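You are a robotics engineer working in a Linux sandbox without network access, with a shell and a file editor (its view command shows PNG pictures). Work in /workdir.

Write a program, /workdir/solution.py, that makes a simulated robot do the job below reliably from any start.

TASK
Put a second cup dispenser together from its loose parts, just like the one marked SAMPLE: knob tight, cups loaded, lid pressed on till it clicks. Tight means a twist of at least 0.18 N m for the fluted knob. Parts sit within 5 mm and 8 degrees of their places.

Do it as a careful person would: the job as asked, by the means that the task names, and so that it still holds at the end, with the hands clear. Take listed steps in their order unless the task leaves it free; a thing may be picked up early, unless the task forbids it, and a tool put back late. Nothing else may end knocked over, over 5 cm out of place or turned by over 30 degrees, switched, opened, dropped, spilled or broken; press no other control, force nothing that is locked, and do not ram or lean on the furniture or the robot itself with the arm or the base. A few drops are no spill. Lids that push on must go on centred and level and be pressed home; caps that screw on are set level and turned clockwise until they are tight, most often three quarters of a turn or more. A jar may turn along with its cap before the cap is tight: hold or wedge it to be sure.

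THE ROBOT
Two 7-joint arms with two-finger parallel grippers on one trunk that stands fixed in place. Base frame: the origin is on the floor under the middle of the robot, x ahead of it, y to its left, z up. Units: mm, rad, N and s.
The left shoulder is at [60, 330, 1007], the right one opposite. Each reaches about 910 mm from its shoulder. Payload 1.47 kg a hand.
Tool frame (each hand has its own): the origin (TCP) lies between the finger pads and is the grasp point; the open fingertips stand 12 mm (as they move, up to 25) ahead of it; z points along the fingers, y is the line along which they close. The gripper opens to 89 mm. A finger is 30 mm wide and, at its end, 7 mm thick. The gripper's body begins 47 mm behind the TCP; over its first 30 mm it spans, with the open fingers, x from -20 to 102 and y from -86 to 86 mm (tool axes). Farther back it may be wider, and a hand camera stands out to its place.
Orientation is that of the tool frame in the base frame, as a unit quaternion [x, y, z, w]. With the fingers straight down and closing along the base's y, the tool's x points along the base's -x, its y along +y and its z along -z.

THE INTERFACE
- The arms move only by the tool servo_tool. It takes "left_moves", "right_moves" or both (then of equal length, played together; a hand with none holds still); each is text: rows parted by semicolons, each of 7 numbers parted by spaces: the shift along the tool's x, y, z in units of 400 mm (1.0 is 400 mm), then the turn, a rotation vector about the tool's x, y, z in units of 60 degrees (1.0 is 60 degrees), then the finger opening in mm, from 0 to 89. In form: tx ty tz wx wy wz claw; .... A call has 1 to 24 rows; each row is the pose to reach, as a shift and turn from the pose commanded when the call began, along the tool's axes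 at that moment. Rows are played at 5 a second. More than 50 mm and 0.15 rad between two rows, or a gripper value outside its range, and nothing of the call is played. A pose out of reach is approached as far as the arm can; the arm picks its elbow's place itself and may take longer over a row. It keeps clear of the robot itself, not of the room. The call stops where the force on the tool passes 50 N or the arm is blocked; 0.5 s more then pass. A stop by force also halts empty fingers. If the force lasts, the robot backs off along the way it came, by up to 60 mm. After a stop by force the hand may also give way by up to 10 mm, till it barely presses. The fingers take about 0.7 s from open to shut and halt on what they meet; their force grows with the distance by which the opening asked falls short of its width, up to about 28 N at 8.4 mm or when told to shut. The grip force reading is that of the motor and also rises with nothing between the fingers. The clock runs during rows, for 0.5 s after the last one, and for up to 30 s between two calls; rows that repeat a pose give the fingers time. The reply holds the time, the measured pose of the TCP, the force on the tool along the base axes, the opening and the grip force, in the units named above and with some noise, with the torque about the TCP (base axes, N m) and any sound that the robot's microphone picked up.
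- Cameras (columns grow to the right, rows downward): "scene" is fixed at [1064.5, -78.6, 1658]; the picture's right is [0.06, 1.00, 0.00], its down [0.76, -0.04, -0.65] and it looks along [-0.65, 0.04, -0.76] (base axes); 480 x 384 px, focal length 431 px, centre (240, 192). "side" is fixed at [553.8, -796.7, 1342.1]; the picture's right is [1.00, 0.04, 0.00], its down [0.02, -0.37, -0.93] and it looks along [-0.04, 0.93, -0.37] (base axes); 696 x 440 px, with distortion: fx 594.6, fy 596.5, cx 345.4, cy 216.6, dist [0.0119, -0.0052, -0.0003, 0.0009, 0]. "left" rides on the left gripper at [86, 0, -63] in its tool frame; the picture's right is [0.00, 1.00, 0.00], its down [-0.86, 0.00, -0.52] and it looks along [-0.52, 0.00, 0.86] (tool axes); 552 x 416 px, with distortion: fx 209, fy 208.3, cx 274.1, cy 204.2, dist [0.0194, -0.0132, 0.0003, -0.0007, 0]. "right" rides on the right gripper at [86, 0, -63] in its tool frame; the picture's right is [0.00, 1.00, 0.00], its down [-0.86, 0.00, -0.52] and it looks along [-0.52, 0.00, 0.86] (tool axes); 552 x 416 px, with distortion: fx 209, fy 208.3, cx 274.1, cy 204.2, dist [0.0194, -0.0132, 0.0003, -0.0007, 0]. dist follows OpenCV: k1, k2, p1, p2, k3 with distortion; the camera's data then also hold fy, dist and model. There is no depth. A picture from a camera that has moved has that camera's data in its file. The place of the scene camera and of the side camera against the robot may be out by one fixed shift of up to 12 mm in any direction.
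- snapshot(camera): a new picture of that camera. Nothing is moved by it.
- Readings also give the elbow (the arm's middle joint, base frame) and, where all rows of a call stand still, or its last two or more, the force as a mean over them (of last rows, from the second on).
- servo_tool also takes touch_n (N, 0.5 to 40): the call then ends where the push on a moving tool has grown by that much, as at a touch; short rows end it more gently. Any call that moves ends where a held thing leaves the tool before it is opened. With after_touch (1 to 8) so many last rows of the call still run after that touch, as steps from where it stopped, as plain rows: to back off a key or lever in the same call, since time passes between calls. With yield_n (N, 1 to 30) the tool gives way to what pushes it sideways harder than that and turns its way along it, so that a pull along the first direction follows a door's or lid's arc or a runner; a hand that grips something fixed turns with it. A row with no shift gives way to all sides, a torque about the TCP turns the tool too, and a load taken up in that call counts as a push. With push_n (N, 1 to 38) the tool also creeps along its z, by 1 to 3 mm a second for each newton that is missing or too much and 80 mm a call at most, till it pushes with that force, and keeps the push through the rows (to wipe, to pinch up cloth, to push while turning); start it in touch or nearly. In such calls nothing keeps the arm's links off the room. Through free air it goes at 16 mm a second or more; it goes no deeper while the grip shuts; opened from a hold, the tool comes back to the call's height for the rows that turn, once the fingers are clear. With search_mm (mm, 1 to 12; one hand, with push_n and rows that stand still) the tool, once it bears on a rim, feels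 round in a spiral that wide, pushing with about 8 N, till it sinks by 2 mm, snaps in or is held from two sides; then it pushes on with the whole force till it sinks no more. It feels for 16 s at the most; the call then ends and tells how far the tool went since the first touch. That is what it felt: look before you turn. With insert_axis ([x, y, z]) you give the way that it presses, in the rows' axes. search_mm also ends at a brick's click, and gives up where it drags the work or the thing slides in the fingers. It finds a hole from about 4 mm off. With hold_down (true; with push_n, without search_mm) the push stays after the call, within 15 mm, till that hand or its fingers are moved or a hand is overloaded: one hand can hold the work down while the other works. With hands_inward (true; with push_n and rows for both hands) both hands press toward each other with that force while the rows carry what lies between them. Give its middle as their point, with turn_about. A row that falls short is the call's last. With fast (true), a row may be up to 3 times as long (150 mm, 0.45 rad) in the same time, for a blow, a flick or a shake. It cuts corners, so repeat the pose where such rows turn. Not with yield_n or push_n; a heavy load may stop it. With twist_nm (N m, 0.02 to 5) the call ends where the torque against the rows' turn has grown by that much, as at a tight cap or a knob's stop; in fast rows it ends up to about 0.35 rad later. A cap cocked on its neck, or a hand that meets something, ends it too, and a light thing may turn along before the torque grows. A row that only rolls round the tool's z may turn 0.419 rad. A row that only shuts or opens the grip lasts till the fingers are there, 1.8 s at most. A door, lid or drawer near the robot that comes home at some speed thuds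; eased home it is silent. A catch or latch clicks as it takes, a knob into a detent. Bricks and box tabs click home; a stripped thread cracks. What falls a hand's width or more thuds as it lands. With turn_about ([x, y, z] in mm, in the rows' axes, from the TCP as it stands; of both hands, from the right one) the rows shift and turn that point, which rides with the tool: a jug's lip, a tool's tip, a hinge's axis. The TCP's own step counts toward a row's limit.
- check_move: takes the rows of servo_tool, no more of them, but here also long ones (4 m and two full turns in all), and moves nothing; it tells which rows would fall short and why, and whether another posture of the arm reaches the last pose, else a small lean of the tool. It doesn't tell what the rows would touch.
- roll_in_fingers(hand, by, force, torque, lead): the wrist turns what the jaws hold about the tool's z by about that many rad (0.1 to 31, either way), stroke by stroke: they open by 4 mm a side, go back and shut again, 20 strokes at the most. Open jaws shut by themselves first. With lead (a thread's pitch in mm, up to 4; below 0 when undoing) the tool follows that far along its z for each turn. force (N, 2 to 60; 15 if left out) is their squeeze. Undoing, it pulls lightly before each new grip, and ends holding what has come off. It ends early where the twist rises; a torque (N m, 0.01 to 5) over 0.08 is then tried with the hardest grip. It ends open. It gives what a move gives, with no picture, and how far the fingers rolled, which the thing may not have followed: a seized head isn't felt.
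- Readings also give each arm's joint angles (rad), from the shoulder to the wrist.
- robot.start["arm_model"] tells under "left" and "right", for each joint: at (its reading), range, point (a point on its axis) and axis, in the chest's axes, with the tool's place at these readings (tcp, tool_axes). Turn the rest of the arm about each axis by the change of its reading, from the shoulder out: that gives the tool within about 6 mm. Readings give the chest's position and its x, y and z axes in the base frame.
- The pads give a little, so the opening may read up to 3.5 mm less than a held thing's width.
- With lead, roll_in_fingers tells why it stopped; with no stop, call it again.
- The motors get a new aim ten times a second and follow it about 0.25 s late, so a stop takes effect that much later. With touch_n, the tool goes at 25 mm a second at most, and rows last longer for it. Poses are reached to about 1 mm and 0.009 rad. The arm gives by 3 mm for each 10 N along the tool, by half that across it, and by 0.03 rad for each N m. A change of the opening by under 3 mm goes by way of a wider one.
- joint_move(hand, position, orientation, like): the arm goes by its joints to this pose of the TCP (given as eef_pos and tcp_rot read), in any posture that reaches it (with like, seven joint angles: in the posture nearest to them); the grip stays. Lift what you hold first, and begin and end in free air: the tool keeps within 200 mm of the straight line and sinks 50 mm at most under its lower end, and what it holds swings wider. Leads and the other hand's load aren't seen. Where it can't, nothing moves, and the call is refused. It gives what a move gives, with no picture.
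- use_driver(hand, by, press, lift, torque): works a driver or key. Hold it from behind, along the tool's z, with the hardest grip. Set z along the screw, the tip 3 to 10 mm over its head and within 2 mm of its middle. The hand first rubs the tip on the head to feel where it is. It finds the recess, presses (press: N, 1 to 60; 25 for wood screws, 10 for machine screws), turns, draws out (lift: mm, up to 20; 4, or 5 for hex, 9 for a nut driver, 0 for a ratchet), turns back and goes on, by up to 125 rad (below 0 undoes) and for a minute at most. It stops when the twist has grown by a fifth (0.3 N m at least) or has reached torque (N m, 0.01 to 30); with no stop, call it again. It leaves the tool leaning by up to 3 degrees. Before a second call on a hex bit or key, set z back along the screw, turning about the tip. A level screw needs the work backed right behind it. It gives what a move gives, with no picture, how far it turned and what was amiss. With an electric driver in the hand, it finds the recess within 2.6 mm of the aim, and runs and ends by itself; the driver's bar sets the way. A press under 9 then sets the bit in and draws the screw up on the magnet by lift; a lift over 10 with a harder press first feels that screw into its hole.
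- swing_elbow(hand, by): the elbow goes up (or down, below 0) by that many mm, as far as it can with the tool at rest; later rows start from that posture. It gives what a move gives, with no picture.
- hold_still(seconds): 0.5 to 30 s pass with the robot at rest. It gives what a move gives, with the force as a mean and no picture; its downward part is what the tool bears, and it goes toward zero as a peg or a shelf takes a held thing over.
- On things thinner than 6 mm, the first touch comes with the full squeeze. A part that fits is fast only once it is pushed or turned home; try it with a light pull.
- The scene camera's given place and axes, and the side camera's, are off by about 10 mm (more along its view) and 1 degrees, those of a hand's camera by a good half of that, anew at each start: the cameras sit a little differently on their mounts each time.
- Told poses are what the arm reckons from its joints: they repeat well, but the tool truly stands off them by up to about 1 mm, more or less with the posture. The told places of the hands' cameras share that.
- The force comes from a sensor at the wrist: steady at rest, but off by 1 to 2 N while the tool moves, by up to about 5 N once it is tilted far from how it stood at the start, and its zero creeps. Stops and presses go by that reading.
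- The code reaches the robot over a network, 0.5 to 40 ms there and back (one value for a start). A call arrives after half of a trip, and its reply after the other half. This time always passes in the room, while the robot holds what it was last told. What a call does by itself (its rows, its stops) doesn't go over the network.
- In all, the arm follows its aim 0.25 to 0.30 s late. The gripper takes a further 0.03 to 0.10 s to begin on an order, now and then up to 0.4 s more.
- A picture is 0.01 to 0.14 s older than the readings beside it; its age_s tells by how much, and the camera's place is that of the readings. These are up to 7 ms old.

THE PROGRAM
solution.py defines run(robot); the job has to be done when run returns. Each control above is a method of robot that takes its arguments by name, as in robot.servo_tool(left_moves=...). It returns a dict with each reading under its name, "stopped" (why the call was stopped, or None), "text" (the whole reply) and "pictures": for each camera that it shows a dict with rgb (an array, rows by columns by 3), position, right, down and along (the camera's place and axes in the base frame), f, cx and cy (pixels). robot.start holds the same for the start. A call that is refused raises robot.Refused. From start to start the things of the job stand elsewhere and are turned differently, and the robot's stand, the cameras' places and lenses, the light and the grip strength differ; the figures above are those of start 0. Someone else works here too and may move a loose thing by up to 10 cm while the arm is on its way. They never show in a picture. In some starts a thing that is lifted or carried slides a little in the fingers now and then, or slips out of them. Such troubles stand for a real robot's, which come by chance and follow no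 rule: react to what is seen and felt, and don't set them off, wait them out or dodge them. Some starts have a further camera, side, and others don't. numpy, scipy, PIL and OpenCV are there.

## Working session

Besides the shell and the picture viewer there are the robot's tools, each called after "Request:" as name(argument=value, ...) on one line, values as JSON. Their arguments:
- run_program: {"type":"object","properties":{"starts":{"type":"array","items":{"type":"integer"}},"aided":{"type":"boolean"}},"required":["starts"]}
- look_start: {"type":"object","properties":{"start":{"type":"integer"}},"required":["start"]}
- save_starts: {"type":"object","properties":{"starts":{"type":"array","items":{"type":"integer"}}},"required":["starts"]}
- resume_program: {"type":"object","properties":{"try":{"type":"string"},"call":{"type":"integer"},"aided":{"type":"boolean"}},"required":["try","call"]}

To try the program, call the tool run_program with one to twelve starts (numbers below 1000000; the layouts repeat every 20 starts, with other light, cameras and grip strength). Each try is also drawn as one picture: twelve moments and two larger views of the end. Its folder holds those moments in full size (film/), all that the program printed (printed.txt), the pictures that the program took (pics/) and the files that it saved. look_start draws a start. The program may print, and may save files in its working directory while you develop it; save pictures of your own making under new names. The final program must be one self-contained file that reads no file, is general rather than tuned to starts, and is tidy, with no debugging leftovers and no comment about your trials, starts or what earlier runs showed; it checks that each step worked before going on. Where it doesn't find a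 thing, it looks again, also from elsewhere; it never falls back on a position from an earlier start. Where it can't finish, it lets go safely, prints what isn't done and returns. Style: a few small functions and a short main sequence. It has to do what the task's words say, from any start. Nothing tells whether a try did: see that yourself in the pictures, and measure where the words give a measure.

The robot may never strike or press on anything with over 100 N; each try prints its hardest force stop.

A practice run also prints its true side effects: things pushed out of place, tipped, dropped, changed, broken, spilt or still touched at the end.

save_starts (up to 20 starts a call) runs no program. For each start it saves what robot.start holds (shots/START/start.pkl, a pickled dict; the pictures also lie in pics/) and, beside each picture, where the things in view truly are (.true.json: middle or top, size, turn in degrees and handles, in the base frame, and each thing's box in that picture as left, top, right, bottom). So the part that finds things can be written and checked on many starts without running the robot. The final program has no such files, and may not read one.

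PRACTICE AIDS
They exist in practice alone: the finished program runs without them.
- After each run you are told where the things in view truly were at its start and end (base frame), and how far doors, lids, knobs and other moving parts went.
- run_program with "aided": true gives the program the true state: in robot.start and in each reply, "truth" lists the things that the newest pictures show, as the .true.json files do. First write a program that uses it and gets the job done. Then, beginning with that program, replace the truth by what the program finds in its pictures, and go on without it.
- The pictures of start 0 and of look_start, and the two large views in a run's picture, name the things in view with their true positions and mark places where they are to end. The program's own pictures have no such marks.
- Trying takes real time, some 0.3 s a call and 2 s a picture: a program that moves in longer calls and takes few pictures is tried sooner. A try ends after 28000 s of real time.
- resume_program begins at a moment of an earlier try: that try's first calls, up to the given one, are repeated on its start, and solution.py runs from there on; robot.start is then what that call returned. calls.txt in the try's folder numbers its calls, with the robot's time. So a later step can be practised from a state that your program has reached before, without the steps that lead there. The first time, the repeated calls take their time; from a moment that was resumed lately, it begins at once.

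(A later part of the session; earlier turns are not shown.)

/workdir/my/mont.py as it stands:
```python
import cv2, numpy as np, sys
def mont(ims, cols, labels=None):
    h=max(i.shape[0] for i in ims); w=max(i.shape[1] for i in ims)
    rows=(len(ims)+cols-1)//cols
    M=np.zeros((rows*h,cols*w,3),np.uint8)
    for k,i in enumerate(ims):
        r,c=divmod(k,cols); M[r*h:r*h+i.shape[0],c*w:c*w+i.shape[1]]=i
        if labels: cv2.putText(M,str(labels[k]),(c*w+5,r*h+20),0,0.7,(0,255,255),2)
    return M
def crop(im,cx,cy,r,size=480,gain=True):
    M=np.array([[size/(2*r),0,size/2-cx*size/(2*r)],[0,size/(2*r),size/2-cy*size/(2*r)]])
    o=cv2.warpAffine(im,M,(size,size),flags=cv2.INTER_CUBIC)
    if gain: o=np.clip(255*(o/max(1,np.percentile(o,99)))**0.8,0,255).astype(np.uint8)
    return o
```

```bash
cd /workdir && for r in runs/01[578]_start*; do if grep -qE 'inserted column ([1-9][0-9]|[3-9]\.)' $r/dev.txt; then echo == $r; grep -E -A8 'target column' $r/dev.txt | grep -vE 'route|grip|look' | cut -c1-170; grep -E 'look, held column' $r/dev.txt | cut -c1-100; fi; done
```

```text
== runs/015_start51
 60  567 target column [436.    9.3 916. ] 92.8 base [439.4 -62.5 900. ] 92.8
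 61  570       l t=147.1 n=2 [ 431.7    9.3 1097.7    3.     9.9] F [0.4, 0.2, -1.7] Tz -0.01 w 22.1   
 62  574       l t=149.8 n=17 [ 431.5    9.1 1066.1    2.9    9.9] F [0.1, 0.6, -2.0] Tz 0.0 w 22.1 {'touch_n': 6} stopped in row 11 (left hand): the force on the tool ch
 62  574 inserted column 18.4
 63  577       l t=151.2 n=4 [ 432.7    9.1 1108.3    2.9   10. ] F [0.2, 0.1, -2.2] Tz -0.02 w 22.1   
 64  580       l t=153.3 n=7 [ 386.4    7.5 1129.5    2.9    9.8] F [0.4, 0.0, -2.3] Tz 0.0 w 22.1   
--
 67  592 target column [436.    9.7 916. ] 92.8 base [439.3 -61.9 900. ] 92.7
 68  595       l t=159.1 n=2 [ 430.9   10.  1099.2    2.8   10.3] F [0.2, 0.2, -2.0] Tz -0.01 w 22.1   
 69  600       l t=162.7 n=17 [ 431.4    9.3 1049.9    2.7   10.3] F [0.5, -0.1, -1.6] Tz 0.01 w 22.1 {'touch_n': 6} stopped in row 15 (left hand): the force on the tool 
 69  600 inserted column 0.9
 70  601       l t=163.6 n=1 [ 431.4    9.3 1050.     2.7   10.3] F [0.1, 0.3, -0.2] Tz -0.01 w 35.5   
 71  603       l t=165.2 n=5 [ 430.9   10.  1119.7    2.7   10.3] F [0.0, 0.2, -0.1] Tz -0.01 w 35.5   
 72  604 confirm base 3 like 0.41 moved [-0.6 -0.3  0.7] err [ 0.3 -0.5]
 72  604 done column 0.58
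 72  609 TAKE ['bracket'] right [ 408. -309.  930.   25.   10.] [ 436.   13. 1073.  -87.   10.] gap 19.0 cost 25
 58  553 look, held column true-est [ 1.   0.2 -0.3]
 60  566 look, held column true-est [ 0.7  0.2 -0.7]
 65  582 look, held column true-est [-0.2  0.6 -2.8]
 67  590 look, held column true-est [-0.4 -0.  -1. ]
== runs/015_start56
 41  487 target column [480.6 -36.1 916. ] -47.6 base [432.1  17.1 900. ] -47.6
 42  490       r t=100.6 n=2 [ 478.9  -39.4 1098.3   42.7   10.1] F [-0.2, 1.3, -2.2] Tz -0.03 w 22.0   
 43  494       r t=103.6 n=17 [ 478.1  -39.2 1059.2   42.6    9.9] F [-2.2, 2.3, -2.4] Tz -0.01 w 22.0 {'touch_n': 6} stopped in row 12 (right hand): the force on the too
 43  494 inserted column 11.0
 44  497       r t=105.0 n=4 [ 478.1  -38.8 1108.2   42.6   10.1] F [-0.1, 0.9, -2.9] Tz -0.01 w 22.0   
 45  501       r t=107.5 n=9 [ 444.8  -69.6 1130.    42.6   10.1] F [0.0, 0.8, -2.7] Tz -0.01 w 22.0   
--
 48  513 target column [480.9 -37.7 916. ] -47.9 base [432.6  15.2 900. ] -47.5
 49  516       r t=113.6 n=2 [ 478.8  -40.5 1098.6   42.    10.2] F [-0.1, 1.2, -2.6] Tz -0.02 w 22.0   
 50  521       r t=116.2 n=17 [ 477.9  -40.1 1064.8   42.3   10.1] F [-0.7, 1.3, -3.5] Tz -0.02 w 22.0 {'touch_n': 6} stopped in row 11 (right hand): the force on the too
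 51  527       r t=119.7 n=8 [ 477.1  -40.2 1048.6   42.2   10.5] F [-0.5, 1.2, -0.4] Tz 0.0 w 22.0 {'push_n': 8, 'search_mm': 4} stopped in row 8 (right hand): it sank a
 52  529       r t=120.9 n=5 [ 477.1  -40.2 1048.6   42.2   10.5] F [-0.2, 1.1, -2.4] Tz -0.01 w 22.0 {'touch_n': 6} stopped in row 3 (right hand): the force on the tool 
 52  529 inserted column 0.1
 53  530       r t=121.8 n=1 [ 477.1  -40.2 1048.8   42.2   10.5] F [0.0, 1.0, -1.0] Tz -0.01 w 36.4   
 54  531       r t=123.4 n=5 [ 477.4  -40.1 1117.9   42.2   10.5] F [-0.2, 1.1, -1.0] Tz -0.02 w 36.4   
 55  533 confirm base 3 like 0.39 moved [-1.3 -0.  -0.2] err [0.7 0.3]
 39  477 look, held column true-est [-0.1  0.1 -0.2]
 41  484 look, held column true-est [-1.1  0.1 -0.6]
 46  502 look, held column true-est [-1.   1.2 -0.8]
 48  510 look, held column true-est [-0.2  0.9  0.1]
== runs/017_start51
 39  616 target column [436.2   9.9 916. ] 92.8 base [439.7 -62.  900. ] 92.9
 40  619       l t=97.4 n=2 [ 432.8   10.5 1098.2    2.9    9.8] F [0.3, 0.2, -2.0] Tz -0.01 w 22.1   
 41  626       l t=100.5 n=17 [ 432.6   10.  1053.4    3.     9.8] F [-0.6, -0.8, -4.2] Tz -0.01 w 22.1 {'touch_n': 6} stopped in row 13 (left hand): the force on the too
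 41  626 inserted column 5.6
 42  629       l t=101.8 n=4 [ 432.2   10.  1108.9    3.    10. ] F [0.0, 0.3, -1.9] Tz -0.02 w 22.1   
 43  634       l t=104.4 n=9 [ 387.5    7.4 1129.7    3.     9.6] F [0.2, 0.5, -1.8] Tz -0.02 w 22.1   
--
 46  653 target column [435.4   9.8 916. ] 93.1 base [439.3 -61.9 900. ] 93.2
 47  656       l t=110.9 n=2 [ 432.     9.5 1097.7    3.4   10.1] F [0.2, 0.5, -1.9] Tz -0.02 w 22.1   
 48  662       l t=114.5 n=17 [ 432.2    9.7 1048.7    3.3   10.1] F [1.1, 0.6, -1.8] Tz -0.03 w 22.1 {'touch_n': 6} stopped in row 15 (left hand): the force on the tool 
 48  662 inserted column 0.8
 49  663       l t=115.8 n=1 [ 431.8    9.4 1048.7    3.3   10. ] F [0.4, 0.3, 0.1] Tz -0.02 w 36.5   
 50  665       l t=117.3 n=5 [ 431.8    9.6 1118.3    3.4    9.9] F [0.2, 0.4, 0.1] Tz -0.02 w 36.5   
 51  668 confirm base 3 like 0.41 moved [-0.1 -0.8  0.6] err [-0.1  0. ]
 51  668 done column 0.62
 51  678 TAKE ['bracket'] right [ 409. -309.  930.   25.   10.] [ 435.   13. 1073.  -87.   10.] gap 19.0 cost 25
 37  604 look, held column true-est [ 0.3  0.8 -0.1]
 39  614 look, held column true-est [ 0.4  0.5 -0.3]
 44  636 look, held column true-est [ 0.1  1.  -0.9]
 46  648 look, held column true-est [-0.9 -0.1 -0.4]
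== runs/017_start60
 53  700 target column [563.1 -36.  916. ] 29.9 base [500.7 -71.9 900. ] 29.8
 54  704       r t=135.0 n=2 [ 560.5  -38.3 1098.4   29.6   10.2] F [-0.3, -0.3, -2.6] Tz 0.0 w 22.0   
 55  706       r t=136.5 n=17 [ 560.6  -37.9 1089.4   29.6   10.2] F [0.7, -0.1, -2.3] Tz 0.01 w 22.0 {'touch_n': 6} stopped in row 5 (right hand): the force on the tool 
 55  706 inserted column 41.1
 56  708       r t=137.5 n=2 [ 560.6  -38.1 1108.7   29.6   10.4] F [0.0, -0.1, -2.3] Tz 0.0 w 22.0   
 57  714       r t=140.1 n=9 [ 522.1  -59.7 1130.3   29.5    9.6] F [0.1, -0.2, -2.5] Tz -0.01 w 22.0   
--
 60  733 target column [563.8 -35.9 916. ] 29.7 base [501.1 -71.6 900. ] 29.7
 61  737       r t=146.4 n=2 [ 561.1  -37.1 1099.6   29.6   10.4] F [0.5, -0.3, -2.3] Tz 0.01 w 22.0   
 62  742       r t=150.1 n=17 [ 561.1  -37.2 1048.4   29.5   10.1] F [-0.3, -0.4, -0.5] Tz 0.04 w 22.0 {'touch_n': 6} stopped in row 16 (right hand): the force on the too
 62  742 inserted column 0.2
 63  743       r t=151.1 n=1 [ 561.1  -37.2 1048.5   29.5   10.1] F [-0.1, -0.4, -0.4] Tz 0.01 w 35.5   
 64  745       r t=152.6 n=5 [ 560.2  -37.4 1117.9   29.5   10.1] F [0.5, -0.6, -0.5] Tz 0.01 w 35.5   
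 65  748 confirm base 3 like 0.37 moved [ 0.2  0.8 -0.4] err [-1.3  2.2]
 65  748 done column 0.39
 65  751 TAKE ['bracket'] right [ 661. -206.  930.  152.   10.] [ 561.  -37. 1073.   30.   10.] gap 19.0 cost 25
 51  684 look, held column true-est [ 1.4 -0.5  0.3]
 53  697 look, held column true-est [0.1 0.4 0.1]
 58  715 look, held column true-est [ 0.3  0.6 -0. ]
 60  728 look, held column true-est [-0.1 -0.2 -0.5]
== runs/017_start61
 53  670 target column [532.8  61.3 916. ] 45.6 base [482.3   9.8 900. ] 45.6
 54  674       r t=125.2 n=2 [ 529.8   58.5 1097.6   45.6    9.8] F [0.1, 0.3, -1.9] Tz 0.0 w 22.1   
 55  678       r t=127.5 n=17 [ 529.4   57.9 1073.4   45.7    9.6] F [0.5, 0.1, -2.0] Tz 0.0 w 22.1 {'touch_n': 6} stopped in row 9 (right hand): the force on the tool ch
 55  678 inserted column 25.8
 56  680       r t=128.7 n=3 [ 530.5   58.  1106.4   45.8    9.6] F [0.0, 0.1, -1.9] Tz 0.0 w 22.1   
 57  688       r t=133.2 n=18 [ 498.6   25.9 1129.5   45.8    9.7] F [0.3, 0.1, -2.1] Tz 0.01 w 22.1   
--
 60  704 target column [533.1  61.5 916. ] 45.6 base [482.6   9.9 900. ] 45.5
 61  707       r t=139.4 n=2 [ 530.5   58.2 1102.1   45.8   11. ] F [0.4, 0.1, -2.2] Tz 0.01 w 22.1   
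 62  713       r t=142.0 n=17 [ 529.7   57.8 1070.9   45.6   11. ] F [-0.3, -0.8, -6.5] Tz -0.03 w 22.1 {'touch_n': 6} stopped in row 10 (right hand): the force on the to
 63  721       r t=145.7 n=8 [ 529.4   57.2 1053.    45.9   11.4] F [0.5, -0.8, -0.6] Tz -0.02 w 22.1 {'push_n': 8, 'search_mm': 4} stopped in row 8 (right hand): it sank
 64  724       r t=146.9 n=5 [ 529.3   57.1 1053.    45.9   11.4] F [0.4, -0.3, 0.1] Tz -0.01 w 22.1 {'touch_n': 6} stopped in row 3 (right hand): the force on the tool c
 64  724 inserted column 0.7
 65  726       r t=147.9 n=1 [ 529.3   57.1 1053.    45.9   11.4] F [0.6, 0.2, -0.2] Tz 0.02 w 36.3   
 66  728       r t=149.4 n=5 [ 529.4   57.2 1122.5   45.9   11.4] F [0.2, 0.2, -0.2] Tz 0.0 w 36.3   
 67  730 confirm base 3 like 0.36 moved [-1.1  0.  -0.3] err [-0.5  1.5]
 51  652 look, held column true-est [ 0.8  0.3 -2.1]
 53  665 look, held column true-est [ 0.   0.3 -2.6]
 58  690 look, held column true-est [-1.2 -0.3 -5.9]
 60  702 look, held column true-est [ 0.1  0.6 -0.5]
== runs/018_start70
 54  436 target column [535.7  26.8 916. ] 45.0 base [484.7 -24.  900. ] 44.9
 55  440       l t=130.0 n=2 [ 530.7   32.  1098.4  -44.5   19.9] F [0.3, 0.3, -2.2] Tz -0.02 w 22.1   
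 56  443       l t=131.5 n=17 [ 531.    32.  1090.1  -44.5   19.9] F [0.4, -0.3, -3.2] Tz -0.04 w 22.1 {'touch_n': 6} stopped in row 5 (left hand): the force on the tool 
 56  443 inserted column 41.5
 57  444       l t=132.4 n=2 [ 531.2   32.  1109.5  -44.4   19.9] F [0.1, 0.3, -2.2] Tz 0.0 w 22.1   
 58  449       l t=135.0 n=9 [ 498.3   63.3 1130.   -44.5   19.7] F [0.2, 0.1, -1.9] Tz 0.01 w 22.1   
--
 61  462 target column [536.1  27.1 916. ] 45.0 base [484.9 -23.7 900. ] 44.9
 62  465       l t=140.5 n=2 [ 531.3   32.9 1099.6  -44.5   19.8] F [0.2, 0.4, -2.0] Tz -0.01 w 22.1   
 63  471       l t=144.1 n=17 [ 531.2   32.2 1049.1  -44.5   19.8] F [0.6, -0.2, -1.5] Tz -0.06 w 22.1 {'touch_n': 6} stopped in row 15 (left hand): the force on the tool
 63  471 inserted column 0.8
 64  472       l t=145.0 n=1 [ 531.2   32.2 1049.2  -44.5   19.8] F [0.1, 0.0, -0.4] Tz 0.01 w 35.5   
 65  473       l t=146.6 n=5 [ 531.    32.9 1119.1  -44.5   19.8] F [0.3, 0.2, -0.3] Tz 0.0 w 35.5   
 66  476 confirm base 3 like 0.41 moved [-0.3 -0.   0.2] err [-0.2  0. ]
 66  476 done column 0.45
 66  479 TAKE ['bracket'] right [ 576. -148.  930.   56.   10.] [ 534.   25. 1073.   45.   10.] gap 19.0 cost 14
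 52  419 look, held column true-est [-0.4  0.2 -0.4]
 54  430 look, held column true-est [ 0.8 -0.8 -0.3]
 59  451 look, held column true-est [-0.4  0.5 -0.4]
 61  460 look, held column true-est [-0.1  0.7 -0.5]
== runs/018_start71
 39  382 target column [436.8   9.4 916. ] 92.8 base [439.8 -62.5 900. ] 92.6
 40  385       l t=95.8 n=2 [ 432.6    9.  1097.9    2.9   10.2] F [-0.1, 0.0, -1.7] Tz 0.0 w 22.1   
 41  388       l t=97.2 n=17 [ 432.5    9.8 1089.7    3.    10.2] F [-0.3, 0.7, -2.2] Tz 0.02 w 22.1 {'touch_n': 6} stopped in row 4 (left hand): the force on the tool ch
 41  388 inserted column 42.2
 42  389       l t=98.2 n=2 [ 432.6    9.5 1108.2    2.9   10.4] F [0.0, 0.1, -1.4] Tz 0.01 w 22.1   
 43  394       l t=100.8 n=9 [ 388.6    6.9 1129.5    2.7   10. ] F [-0.2, -0.1, -1.8] Tz 0.0 w 22.1   
--
 46  405 target column [437.1  10.  916. ] 92.6 base [440.  -61.9 900. ] 92.7
 47  407       l t=106.2 n=2 [ 434.1    9.7 1097.3    2.7   10.3] F [-0.4, -0.3, -1.7] Tz 0.01 w 22.1   
 48  410       l t=107.6 n=17 [ 433.5    9.2 1089.9    2.7   10.2] F [-0.6, -0.3, -1.6] Tz 0.02 w 22.1 {'touch_n': 6} stopped in row 5 (left hand): the force on the tool 
 49  422       l t=114.5 n=8 [ 432.4    9.2 1048.2    3.1   10.8] F [-0.2, 0.0, -1.5] Tz 0.0 w 22.1 {'push_n': 8, 'search_mm': 4} stopped in row 8 (left hand): it sank an
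 50  425       l t=115.6 n=5 [ 432.5    9.3 1048.3    3.1   10.9] F [-0.1, -0.1, -1.7] Tz 0.0 w 22.1 {'touch_n': 6} stopped in row 3 (left hand): the force on the tool ch
 50  425 inserted column 1.0
 51  426       l t=116.5 n=1 [ 432.6    9.2 1048.6    3.1   10.9] F [-0.2, 0.0, 0.2] Tz 0.01 w 36.4   
 52  428       l t=118.1 n=5 [ 432.5    9.1 1117.2    3.1   10.9] F [-0.2, 0.2, 0.1] Tz 0.01 w 36.4   
 53  430 confirm base 3 like 0.36 moved [-0.4  0.3  0.8] err [ 0.5 -0.4]
 37  366 look, held column true-est [-0.   0.3 -0.1]
 39  378 look, held column true-est [ 0.3 -0.7 -0.7]
 44  395 look, held column true-est [ 0.6 -0.8 -1. ]
 46  403 look, held column true-est [-0.   0.3 -1. ]
== runs/018_start75
 41  358 target column [598.6 -10.5 916. ] 0.5 base [526.7 -11.2 900. ] 0.5
 42  362       r t=101.3 n=2 [ 596.4  -10.5 1098.     0.6    9.8] F [-0.6, -0.1, -1.9] Tz 0.0 w 22.0   
 43  364       r t=102.9 n=17 [ 596.1  -10.5 1089.7    0.4    9.9] F [0.3, 0.6, -1.8] Tz -0.08 w 22.0 {'touch_n': 6} stopped in row 5 (right hand): the force on the tool 
 43  364 inserted column 42.0
 44  366       r t=103.9 n=2 [ 595.7   -9.9 1108.3    0.7    9.6] F [-0.6, 0.2, -1.7] Tz -0.01 w 22.0   
 45  370       r t=106.6 n=10 [ 551.6  -11.4 1128.9    0.6    9.6] F [-0.4, 0.3, -1.8] Tz 0.0 w 22.0   
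--
 48  384 target column [599.3 -10.6 916. ] 0.5 base [527.5 -11.3 900. ] 0.3
 49  386       r t=111.9 n=2 [ 596.6  -11.  1098.1    0.6    9.9] F [0.0, 0.0, -1.7] Tz 0.0 w 22.0   
 50  389       r t=113.5 n=17 [ 595.9  -10.5 1089.3    0.6    9.9] F [-0.6, 0.7, -2.2] Tz -0.04 w 22.0 {'touch_n': 6} stopped in row 5 (right hand): the force on the tool
 51  423       r t=131.6 n=8 [ 600.9  -22.5 1048.5    3.1   10.8] F [-0.6, 6.2, 5.1] Tz -0.02 w 22.0 {'push_n': 8, 'search_mm': 4}  
 52  425       r t=132.9 n=5 [ 600.9  -20.4 1047.8    3.    10.9] F [-0.9, 1.4, -0.5] Tz -0.03 w 22.0 {'touch_n': 6} stopped in row 4 (right hand): the force on the tool 
 52  425 inserted column 0.1
 53  427       r t=133.9 n=1 [ 601.1  -21.1 1047.7    3.    10.9] F [-0.2, 0.1, 0.0] Tz 0.0 w 35.7   
 54  428       r t=135.4 n=5 [ 601.   -21.2 1116.9    3.    10.9] F [-0.7, 0.1, 0.0] Tz -0.01 w 35.7   
 55  431 confirm base 3 like 0.37 moved [  3.8 -11.6   2.3] err [0.3 0.3]
 39  349 look, held column true-est [-1.1  0.8 -0. ]
 41  356 look, held column true-est [-0.6  0.3 -1. ]
 46  371 look, held column true-est [-0.  -0.4 -0.2]
 48  382 look, held column true-est [-0.1  0.7 -0.5]
```

```bash
cd /workdir && cat my/t22.py; cat my/dev.py; ls my; grep -E 'confirm base|SETBACK|TAKE|route left.* -3' runs/018_start62/dev.txt | head -70 | cut -c1-200
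```

```text
# show logged views with the program's model overlaid:  run call [run call ...]
exec(open('my/dev.py').read())
IM=[]
for r,c in zip(sys.argv[1::2],sys.argv[2::2]):
    l=runlog(r)[int(c)]; v=view_of(l); th=dict(l['things'])
    if l['held']: th[l['held'][0]]=v.tool@l['held'][1]
    IM.append(draw(v,th,2)[:,100:-100])
cv2.imwrite('my/a.png',mont(IM,2))
import pickle,time,sys,glob,json
sys.path.insert(0,'/workdir/my')
from mont import *
exec(''.join(open(f).read() for f in sorted(glob.glob('/workdir/src/[a-y]_*.py'))))
note=print
np.set_printoptions(suppress=True,precision=2,linewidth=160)
NAMES = {'dispenser base': ('base', 24), 'drip dish': ('dish', 0), 'square column': ('column', 0), 'ring bracket': ('bracket', 25.5), 'collar': ('collar', 0),
  'clear tube': ('tube', 0), 'cup stack': ('cups', 0), 'fluted knob': ('knob', 0), 'dispenser lid': ('lid', 0), 'sample cup dispenser': ('sample', 23)}
def true_things(truth):
    out = {}
    for t in truth:
        if t['name'] in NAMES:
            n, off = NAMES[t['name']]
            out[n] = frame([*t['centre'][:2], t['foot_top_z'][0]], UP*(t['yaw'] + 90)) @ frame([-off, 0, 0])
    return out
class FA:
    def __init__(s): s.mount=np.eye(4); s.camera=nudge(np.array([86.1,0,-62.9,-24.4,-24.4,87.57]))
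def mkviews(L,arms=None):
    arms=arms or {'left':FA(),'right':FA()}; V=[]
    for l in L:
        a=arms[l['cam']]; a.T=l['T']; a.width=l['width']; V.append(View(a,l['pic']))
    return V,arms
def layout(i):
    th=[]
    for c in ['scene','side','left','right']:
        try: th+=json.load(open(f'/workdir/shots/{i%20}/pics/000_{c}.true.json'))['things']
        except FileNotFoundError: pass
    return true_things(th)
def logged_survey(i):
    L=pickle.load(open(glob.glob(f'/workdir/runs/01[01]_start{i}/log.pkl')[0],'rb'))
    return (*mkviews(L),layout(i))
class FR:
    def __init__(s,i): s.start=pickle.load(open(f'/workdir/shots/{i}/start.pkl','rb'))
def draw(v,things,z=2,fingers=False):
    im=np.uint8(np.clip(v.rgb[:,:,::-1]*190,0,255)); im[v.clear<.5,0]|=64
    im=cv2.resize(im,None,fx=z,fy=z,interpolation=cv2.INTER_CUBIC)
    for P in [v.visible_edges(n,things)[0] for n in things]+[v.finger_edges()[0]]*fingers:
        for a in v.project(P): cv2.circle(im,tuple(int(t) for t in (a*z+(z-1)/2)*8),8,(0,0,255),-1,cv2.LINE_AA,3)
    return im
def runlog(run):
    L=pickle.load(open(glob.glob(f'/workdir/runs/{run}*/log.pkl')[0],'rb'))
    for l in L: l['pic']['rgb']=cv2.imdecode(l['pic']['rgb'],-1)
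    return {l['call']:l for l in L}
def view_of(l):
    a=FA(); a.T,a.width,a.mount,a.camera,a.held=l['T'],l['width'],l['mount'],l['camera'],l['held']; return View(a,l['pic'])
a.png
all_truth.pkl
b.png
cal14.pkl
dev.py
dimfit.py
e1.py
e2.py
e3.py
e4.py
e5.py
e6.py
e7.py
ed.py
env.py
lib0.py
lib1.py
m0.txt
m1.txt
mock.py
mont.py
ov.pkl
prof
samples.png
scan.py
scene_0.png
scene_1.png
stats.py
t1.py
t10.py
t11.py
t12.py
t13.py
t14.py
t15.py
t16.py
t2.py
t20.py
t21.py
t22.py
t23.py
t24.py
t25.py
t26.py
t27.py
t3.py
t4.py
t5.py
t6.py
t7.py
t8.py
t9.py
tight.py
tplan.py
tplan2.py
 10  266 TAKE ['dish'] left [302.  32. 931. -45.  10.] [490. -26. 947. -23.  10.] gap 16.1 cost 17
 18  306 route left [[302.0, 32.0, 1059.0, -45.0, 10.0], [449.0, -9.0, 1059.0, -23.0, 10.0], [449.0, -9.0, 989.0, -23.0, 10.0]] gap 40.0 -3.0
 20  313 confirm base 1 like 0.25 moved [-0.8  0.3  0.9] err [ 1.  -0.1]
 20  313 confirm base 1 like 0.25 moved [-0.8  0.2  1. ] err [ 1.  -0.1]
 25  330 route left [[485.0, -24.0, 1173.0, -22.0, 25.0], [445.0, -8.0, 1173.0, -23.0, 25.0], [445.0, -8.0, 985.0, -23.0, 25.0]] gap 38.0 -3.0
 28  343 confirm base 1 like 0.23 moved [ 0.5  0.2 -0. ] err [0.5 0.1]
 28  345 confirm base 1 like 0.23 moved [ 1.2  0.8 -1.1] err [-0.4 -0. ]
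 36  399 route left [[484.0, -24.0, 1172.0, -23.0, 29.0], [443.0, -7.0, 1172.0, -23.0, 29.0], [443.0, -7.0, 984.0, -23.0, 29.0]] gap 36.0 -3.0
 39  411 confirm base 1 like 0.22 moved [-0.2 -0.1  0.3] err [0.7 0.1]
 39  411 confirm base 1 like 0.22 moved [ 0.4  0.4 -0.8] err [-0.1 -0. ]
 47  469 SETBACK the dish does not go in
 47  469 route left [[486.0, -20.0, 1100.0, -22.0, 35.0], [296.0, 37.0, 1100.0, -45.0, 35.0], [296.0, 37.0, 984.0, -45.0, 35.0]] gap 43.0 -3.0
 64  521 confirm base 1 like 0.38 moved [ 0.3 -0.5 -0.9] err [0.8 0.7]
 64  529 TAKE ['dish'] right [303.  29. 931.  60.  10.] [491. -26. 947. -23.  10.] gap 16.1 cost 22
 76  565 confirm base 1 like 0.24 moved [-0.3  1.5 -2.7] err [ 0.1 -0.7]
 76  566 confirm base 1 like 0.24 moved [-0.3  1.4 -2.7] err [ 0.1 -0.6]
 83  591 confirm base 1 like 0.19 moved [-0.  -0.3 -2.2] err [-0.7 -0.4]
 83  592 confirm base 1 like 0.18 moved [-0.1 -0.2 -0.8] err [-0.7 -0.6]
 83  592 SETBACK the base is not where it was
101  652 confirm base 1 like 0.43 moved [-0.1 -1.5  2. ] err [0.1 0.4]
101  659 TAKE ['dish'] left [302.  34. 932. -15.  20.] [489. -26. 948. -23.  20.] gap 16.3 cost 24
109  682 route left [[328.0, 23.0, 1059.0, -14.0, 20.0], [447.0, -8.0, 1059.0, -23.0, 20.0], [447.0, -8.0, 989.0, -23.0, 20.0]] gap 40.0 -3.0
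111  689 confirm base 1 like 0.26 moved [-0.3  0.   1.2] err [0.3 0.2]
111  689 confirm base 1 like 0.24 moved [0.1 0.8 0.2] err [-0.5 -0.1]
116  703 route left [[486.0, -25.0, 1102.0, -23.0, 34.0], [444.0, -6.0, 1102.0, -23.0, 33.0], [444.0, -6.0, 985.0, -23.0, 33.0]] gap 39.0 -3.0
119  712 confirm base 1 like 0.23 moved [ 0.8  0.4 -1.3] err [-0.6  0.4]
119  712 confirm base 1 like 0.22 moved [ 0.9  0.5 -1.2] err [-0.7  0.4]
126  750 route left [[469.0, -20.0, 1098.0, -25.0, 34.0], [438.0, -4.0, 1098.0, -23.0, 35.0], [438.0, -4.0, 979.0, -23.0, 35.0]] gap 29.0 -3.0
128  757 SETBACK the left arm fell short of its goal
128  757 route left [[439.0, -4.0, 1121.0, -23.0, 35.0], [319.0, 26.0, 1121.0, -15.0, 35.0], [319.0, 26.0, 981.0, -15.0, 35.0]] gap 40.0 -3.0
146  806 confirm base 1 like 0.42 moved [-1.3 -1.1  0.5] err [1.1 0.4]
146  813 TAKE ['dish'] right [331.  21. 932.  15.  20.] [490. -26. 948. -23.  20.] gap 16.3 cost 29
156  846 confirm base 1 like 0.24 moved [0.1 1.6 1.5] err [ 0.1 -0.8]
156  847 confirm base 1 like 0.21 moved [ 0.1  1.6 -7.1] err [ 0.  -0.8]
164  872 confirm base 1 like 0.20 moved [-0.  -0.3  0.1] err [ 0.3 -0.6]
164  872 confirm base 1 like 0.20 moved [-0.  -0.3  0.1] err [ 0.3 -0.6]
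164  872 SETBACK the base is not where it was
182  925 confirm base 1 like 0.38 moved [-0.1 -1.8 -1.2] err [1.2 0.6]
182  930 TAKE ['dish'] left [333.  25. 931. -75.  10.] [492. -26. 947. -23.  10.] gap 16.1 cost 32
190  952 route left [[332.0, 26.0, 1059.0, -75.0, 10.0], [450.0, -9.0, 1059.0, -23.0, 10.0], [450.0, -9.0, 989.0, -23.0, 10.0]] gap 41.0 -3.0
192  961 confirm base 1 like 0.27 moved [-0.5  0.5  0.5] err [ 1.3 -0.2]
192  962 confirm base 1 like 0.27 moved [-0.5  0.5  0.5] err [ 1.3 -0.2]
198  976 route left [[486.0, -25.0, 1137.0, -22.0, 26.0], [445.0, -7.0, 1137.0, -23.0, 26.0], [445.0, -7.0, 985.0, -23.0, 26.0]] gap 37.0 -3.0
201  985 confirm base 1 like 0.23 moved [0.2 0.1 0.2] err [ 1.1 -0.1]
201  985 confirm base 1 like 0.23 moved [ 0.8  0.8 -1. ] err [ 0.2 -0.3]
202  989 SETBACK the left arm was stopped in row 2 (left hand): the force on the tool passed its limit at 50 N (the readings are from after the stop); the commanded pose is now the measured one
202  990 route left [[450.0, -11.0, 1056.0, -23.0, 27.0], [331.0, 31.0, 1056.0, -75.0, 26.0], [331.0, 31.0, 986.0, -75.0, 26.0]] gap 37.0 -3.0
219 1042 confirm base 1 like 0.44 moved [ 0.3 -0.3 -1.1] err [1.  0.3]
219 1048 TAKE ['dish'] left [328.  23. 933.  15.  30.] [489. -23. 949. -38.  30.] gap 16.2 cost 32
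227 1070 route left [[328.0, 22.0, 1201.0, 15.0, 30.0], [454.0, 4.0, 1201.0, -38.0, 30.0], [454.0, 4.0, 991.0, -38.0, 30.0]] gap 47.0 -3.0
229 1082 confirm base 1 like 0.23 moved [0.6 0.1 0.1] err [0.5 0.6]
229 1082 confirm base 1 like 0.22 moved [ 0.6  0.5 -0.1] err [0.2 0.3]
235 1098 route left [[487.0, -23.0, 1211.0, -38.0, 36.0], [452.0, 6.0, 1211.0, -38.0, 36.0], [452.0, 6.0, 988.0, -38.0, 36.0]] gap 44.0 -3.0
237 1107 confirm base 1 like 0.21 moved [-0.4  0.2 -0. ] err [0.6 0.2]
237 1108 confirm base 1 like 0.21 moved [-0.4  0.4 -0.1] err [0.6 0.1]
237 1108 SETBACK the base is not where it was
237 1108 route left [[452.0, 5.0, 1200.0, -38.0, 36.0], [327.0, 22.0, 1200.0, 15.0, 36.0], [327.0, 22.0, 990.0, 15.0, 36.0]] gap 46.0 -3.0
254 1163 confirm base 1 like 0.41 moved [-0.3 -0.1  0. ] err [0.8 0.5]
254 1170 TAKE ['dish'] right [335.  25. 931. -15.  10.] [492. -26. 947. -23.  10.] gap 16.1 cost 40
264 1197 confirm base 1 like 0.28 moved [-0.6  1.3  0.6] err [ 0.5 -0.9]
264 1198 confirm base 1 like 0.27 moved [-0.6  1.3 -2.3] err [ 0.5 -0.9]
272 1223 confirm base 1 like 0.25 moved [ 0.3 -0.3  0.4] err [ 0.4 -0.4]
272 1223 confirm base 1 like 0.22 moved [ 0.6  0.4 -0.8] err [-0.3 -0.8]
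283 1274 confirm base 1 like 0.21 moved [ 2.1 -1.   3.7] err [-0.4 -0.4]
283 1274 confirm base 1 like 0.21 moved [ 2.1 -1.   3.8] err [-0.4 -0.4]
283 1274 SETBACK the base is not where it was
301 1325 confirm base 1 like 0.38 moved [ 1.9 -2.   2.6] err [1.1 1. ]
301 1332 TAKE ['dish'] right [334.  25. 931. 105. -10.] [495. -26. 947. -19. -10.] gap 16.1 cost 40
312 1376 confirm base 1 like 0.24 moved [-2.2 -0.3  0.2] err [ 3.1 -0.1]
312 1376 confirm base 1 like 0.23 moved [0.4 1.4 0.8] err [-0.1  0. ]
```

```bash
cd /workdir && export OMP_NUM_THREADS=1 OPENBLAS_NUM_THREADS=1 && python my/t22.py 018_start62 20 018_start62 83 018_start62 111 018_start62 312; awk '$1>=198 && $1<=203' runs/018_start62/dev.txt | cut -c1-220; grep -E 'confirm base|SETBACK|TAKE|inserted' runs/018_start62/dev.txt | sed -n '60,110p' | cut -c1-160
```

```text
198  976       l t=432.4 n=2 [486.  -24.8 961.8 -22.1  26.4] F [1.1, 0.3, -0.4] Tz -0.08 w 58.1   
198  976 route left [[486.0, -25.0, 1137.0, -22.0, 26.0], [445.0, -7.0, 1137.0, -23.0, 26.0], [445.0, -7.0, 985.0, -23.0, 26.0]] gap 37.0 -3.0
199  981       l t=435.6 n=12 [445.2  -8.4 989.  -22.6  27. ] F [1.4, 1.6, 6.5] Tz -0.08 w 58.1   
200  983       l t=436.6 n=2 [445.2  -8.5 988.9 -22.8  26.7] F [1.3, -0.4, 10.7] Tz -0.07 w 58.1   
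201  984 look, held dish true-est [-1.2 -0.1 -4.3]
201  985 grip dish [-0.  -0.  -0.4 -0. ] 132 [-0.3 -0.   0.1 -2.4] 141 
201  985 confirm base 1 like 0.23 moved [0.2 0.1 0.2] err [ 1.1 -0.1]
201  985 confirm base 1 like 0.23 moved [ 0.8  0.8 -1. ] err [ 0.2 -0.3]
202  989       l t=438.8 n=4 [450.  -10.7 987.5 -22.7  26.7] F [0.3, 0.7, 1.7] Tz -0.07 w 58.1  stopped in row 2 (left hand): the force on the tool passed its limit at 50 N (the readings 
202  989 SETBACK the left arm was stopped in row 2 (left hand): the force on the tool passed its limit at 50 N (the readings are from after the stop); the commanded pose is now the measured one
202  990 route left [[450.0, -11.0, 1056.0, -23.0, 27.0], [331.0, 31.0, 1056.0, -75.0, 26.0], [331.0, 31.0, 986.0, -75.0, 26.0]] gap 37.0 -3.0
203  997       l t=442.2 n=13 [331.4  30.1 986.1 -74.8  26.4] F [0.7, -1.0, 0.5] Tz -0.05 w 58.1   
279 1262 inserted dish 6.2
283 1274 confirm base 1 like 0.21 moved [ 2.1 -1.   3.7] err [-0.4 -0.4]
283 1274 confirm base 1 like 0.21 moved [ 2.1 -1.   3.8] err [-0.4 -0.4]
283 1274 SETBACK the base is not where it was
301 1325 confirm base 1 like 0.38 moved [ 1.9 -2.   2.6] err [1.1 1. ]
301 1332 TAKE ['dish'] right [334.  25. 931. 105. -10.] [495. -26. 947. -19. -10.] gap 16.1 cost 40
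312 1376 confirm base 1 like 0.24 moved [-2.2 -0.3  0.2] err [ 3.1 -0.1]
312 1376 confirm base 1 like 0.23 moved [0.4 1.4 0.8] err [-0.1  0. ]
316 1387 inserted dish 6.7
319 1399 confirm base 1 like 0.25 moved [2.6 1.3 0.8] err [0.2 0.3]
319 1399 confirm base 1 like 0.23 moved [ 2.7  1.3 -2.4] err [0.2 0.4]
325 1452 inserted dish 2.7
329 1465 confirm base 1 like 0.28 moved [ 2.3  2.6 -2.3] err [0.3 0.1]
329 1465 confirm base 1 like 0.25 moved [ 2.2  2.6 -1.2] err [0.4 0. ]
336 1518 inserted dish 7.0
337 1520 SETBACK the dish does not go in
355 1585 confirm base 1 like 0.46 moved [-4.1 -2.8 -0.3] err [0.3 1. ]
355 1592 TAKE ['dish'] left [336.  21. 931. -45. -10.] [496. -28. 947. -21. -10.] gap 16.1 cost 40
365 1625 confirm base 1 like 0.24 moved [-0.6 -0.   0.8] err [0.7 0.7]
365 1625 confirm base 1 like 0.24 moved [-0.6 -0.   0.8] err [0.7 0.7]
369 1638 inserted dish -11.9
372 1642 confirm base 2 like 0.35 moved [ 0.6  0.6 -1. ] err [-0.1  0.6]
372 1654 TAKE ['lid'] right [674.  52. 943.  30.  20.] [330.  18. 943.  45.  20.] gap 22.4 cost 6
387 1704 TAKE ['column'] left [ 533. -122. 1032.  -32.   10.] [ 433.   16. 1048.  -35.   10.] gap 69.7 cost 4
398 1733 confirm base 2 like 0.44 moved [ 0.4  0.1 -1.1] err [0.3 0.8]
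402 1749 inserted column 1.1
405 1755 confirm base 3 like 0.47 moved [ 0.1 -0.1  0.3] err [0.3 1. ]
405 1757 TAKE ['bracket'] left [ 581. -159.  930.  -18.   10.] [ 433.   17. 1073.  -36.   10.] gap 19.0 cost 13
415 1789 confirm base 3 like 0.41 moved [-0.6  0.2  0.2] err [0.7 0.3]
419 1808 inserted bracket 1.2
422 1813 confirm base 4 like 0.49 moved [ 0.5 -0.1  0.4] err [0.3 0.7]
422 1816 TAKE ['knob'] right [ 467. -140.  928.   30.    0.] [ 436.   15. 1101.   99.    0.] gap 18.9 cost 31
433 1851 confirm base 4 like 0.43 moved [0.7 0.5 0.2] err [-0.2  0.3]
437 1863 inserted knob 0.0
560 2294 confirm base 5 like 0.43 moved [-0.1  0.4 -0.7] err [-0.4 -1.1]
560 2296 TAKE ['collar'] left [392. 111. 943. -30.  20.] [ 490.  -26. 1085.  -36.   20.] gap 17.6 cost 12
571 2327 confirm base 5 like 0.39 moved [-0.2 -1.   0.7] err [ 0.4 -0.3]
575 2342 inserted collar 0.4
578 2347 confirm base 6 like 0.36 moved [-0.4 -0.1 -0.8] err [ 0.8 -0.5]
578 2349 TAKE ['tube'] right [691. -79. 971.  30.  30.] [ 489.  -32. 1135.   39.   30.] gap 32.4 cost 1
589 2383 confirm base 6 like 0.31 moved [ 0.3  0.8 -0.6] err [-0.3 -0.8]
593 2401 inserted tube 0.2
596 2406 confirm base 7 like 0.31 moved [-0.6 -0.4  0.3] err [ 0.3 -0.9]
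596 2408 TAKE ['cups'] right [ 743.   -5. 1039.   45.   30.] [ 487.  -32. 1182.   39.   30.] gap 28.5 cost 4
606 2437 confirm base 7 like 0.37 moved [-0.3 -0.   0.1] err [-0.1 -1. ]
611 2460 inserted cups -12.5
614 2468 confirm base 8 like 0.27 moved [-0.2 -0.2  0.5] err [ 0.2 -0.9]
614 2470 confirm base 8 like 0.27 moved [-0.2 -0.3  0.5] err [ 0.2 -0.9]
614 2472 TAKE ['lid'] left [330.  27. 943. -44.  20.] [ 489.  -25. 1178.  -36.   20.] gap 19.5 cost 13
625 2507 confirm base 8 like 0.33 moved [-0.8 -0.8 -0.3] err [ 1.  -0.9]
629 2521 inserted lid -1.3
```

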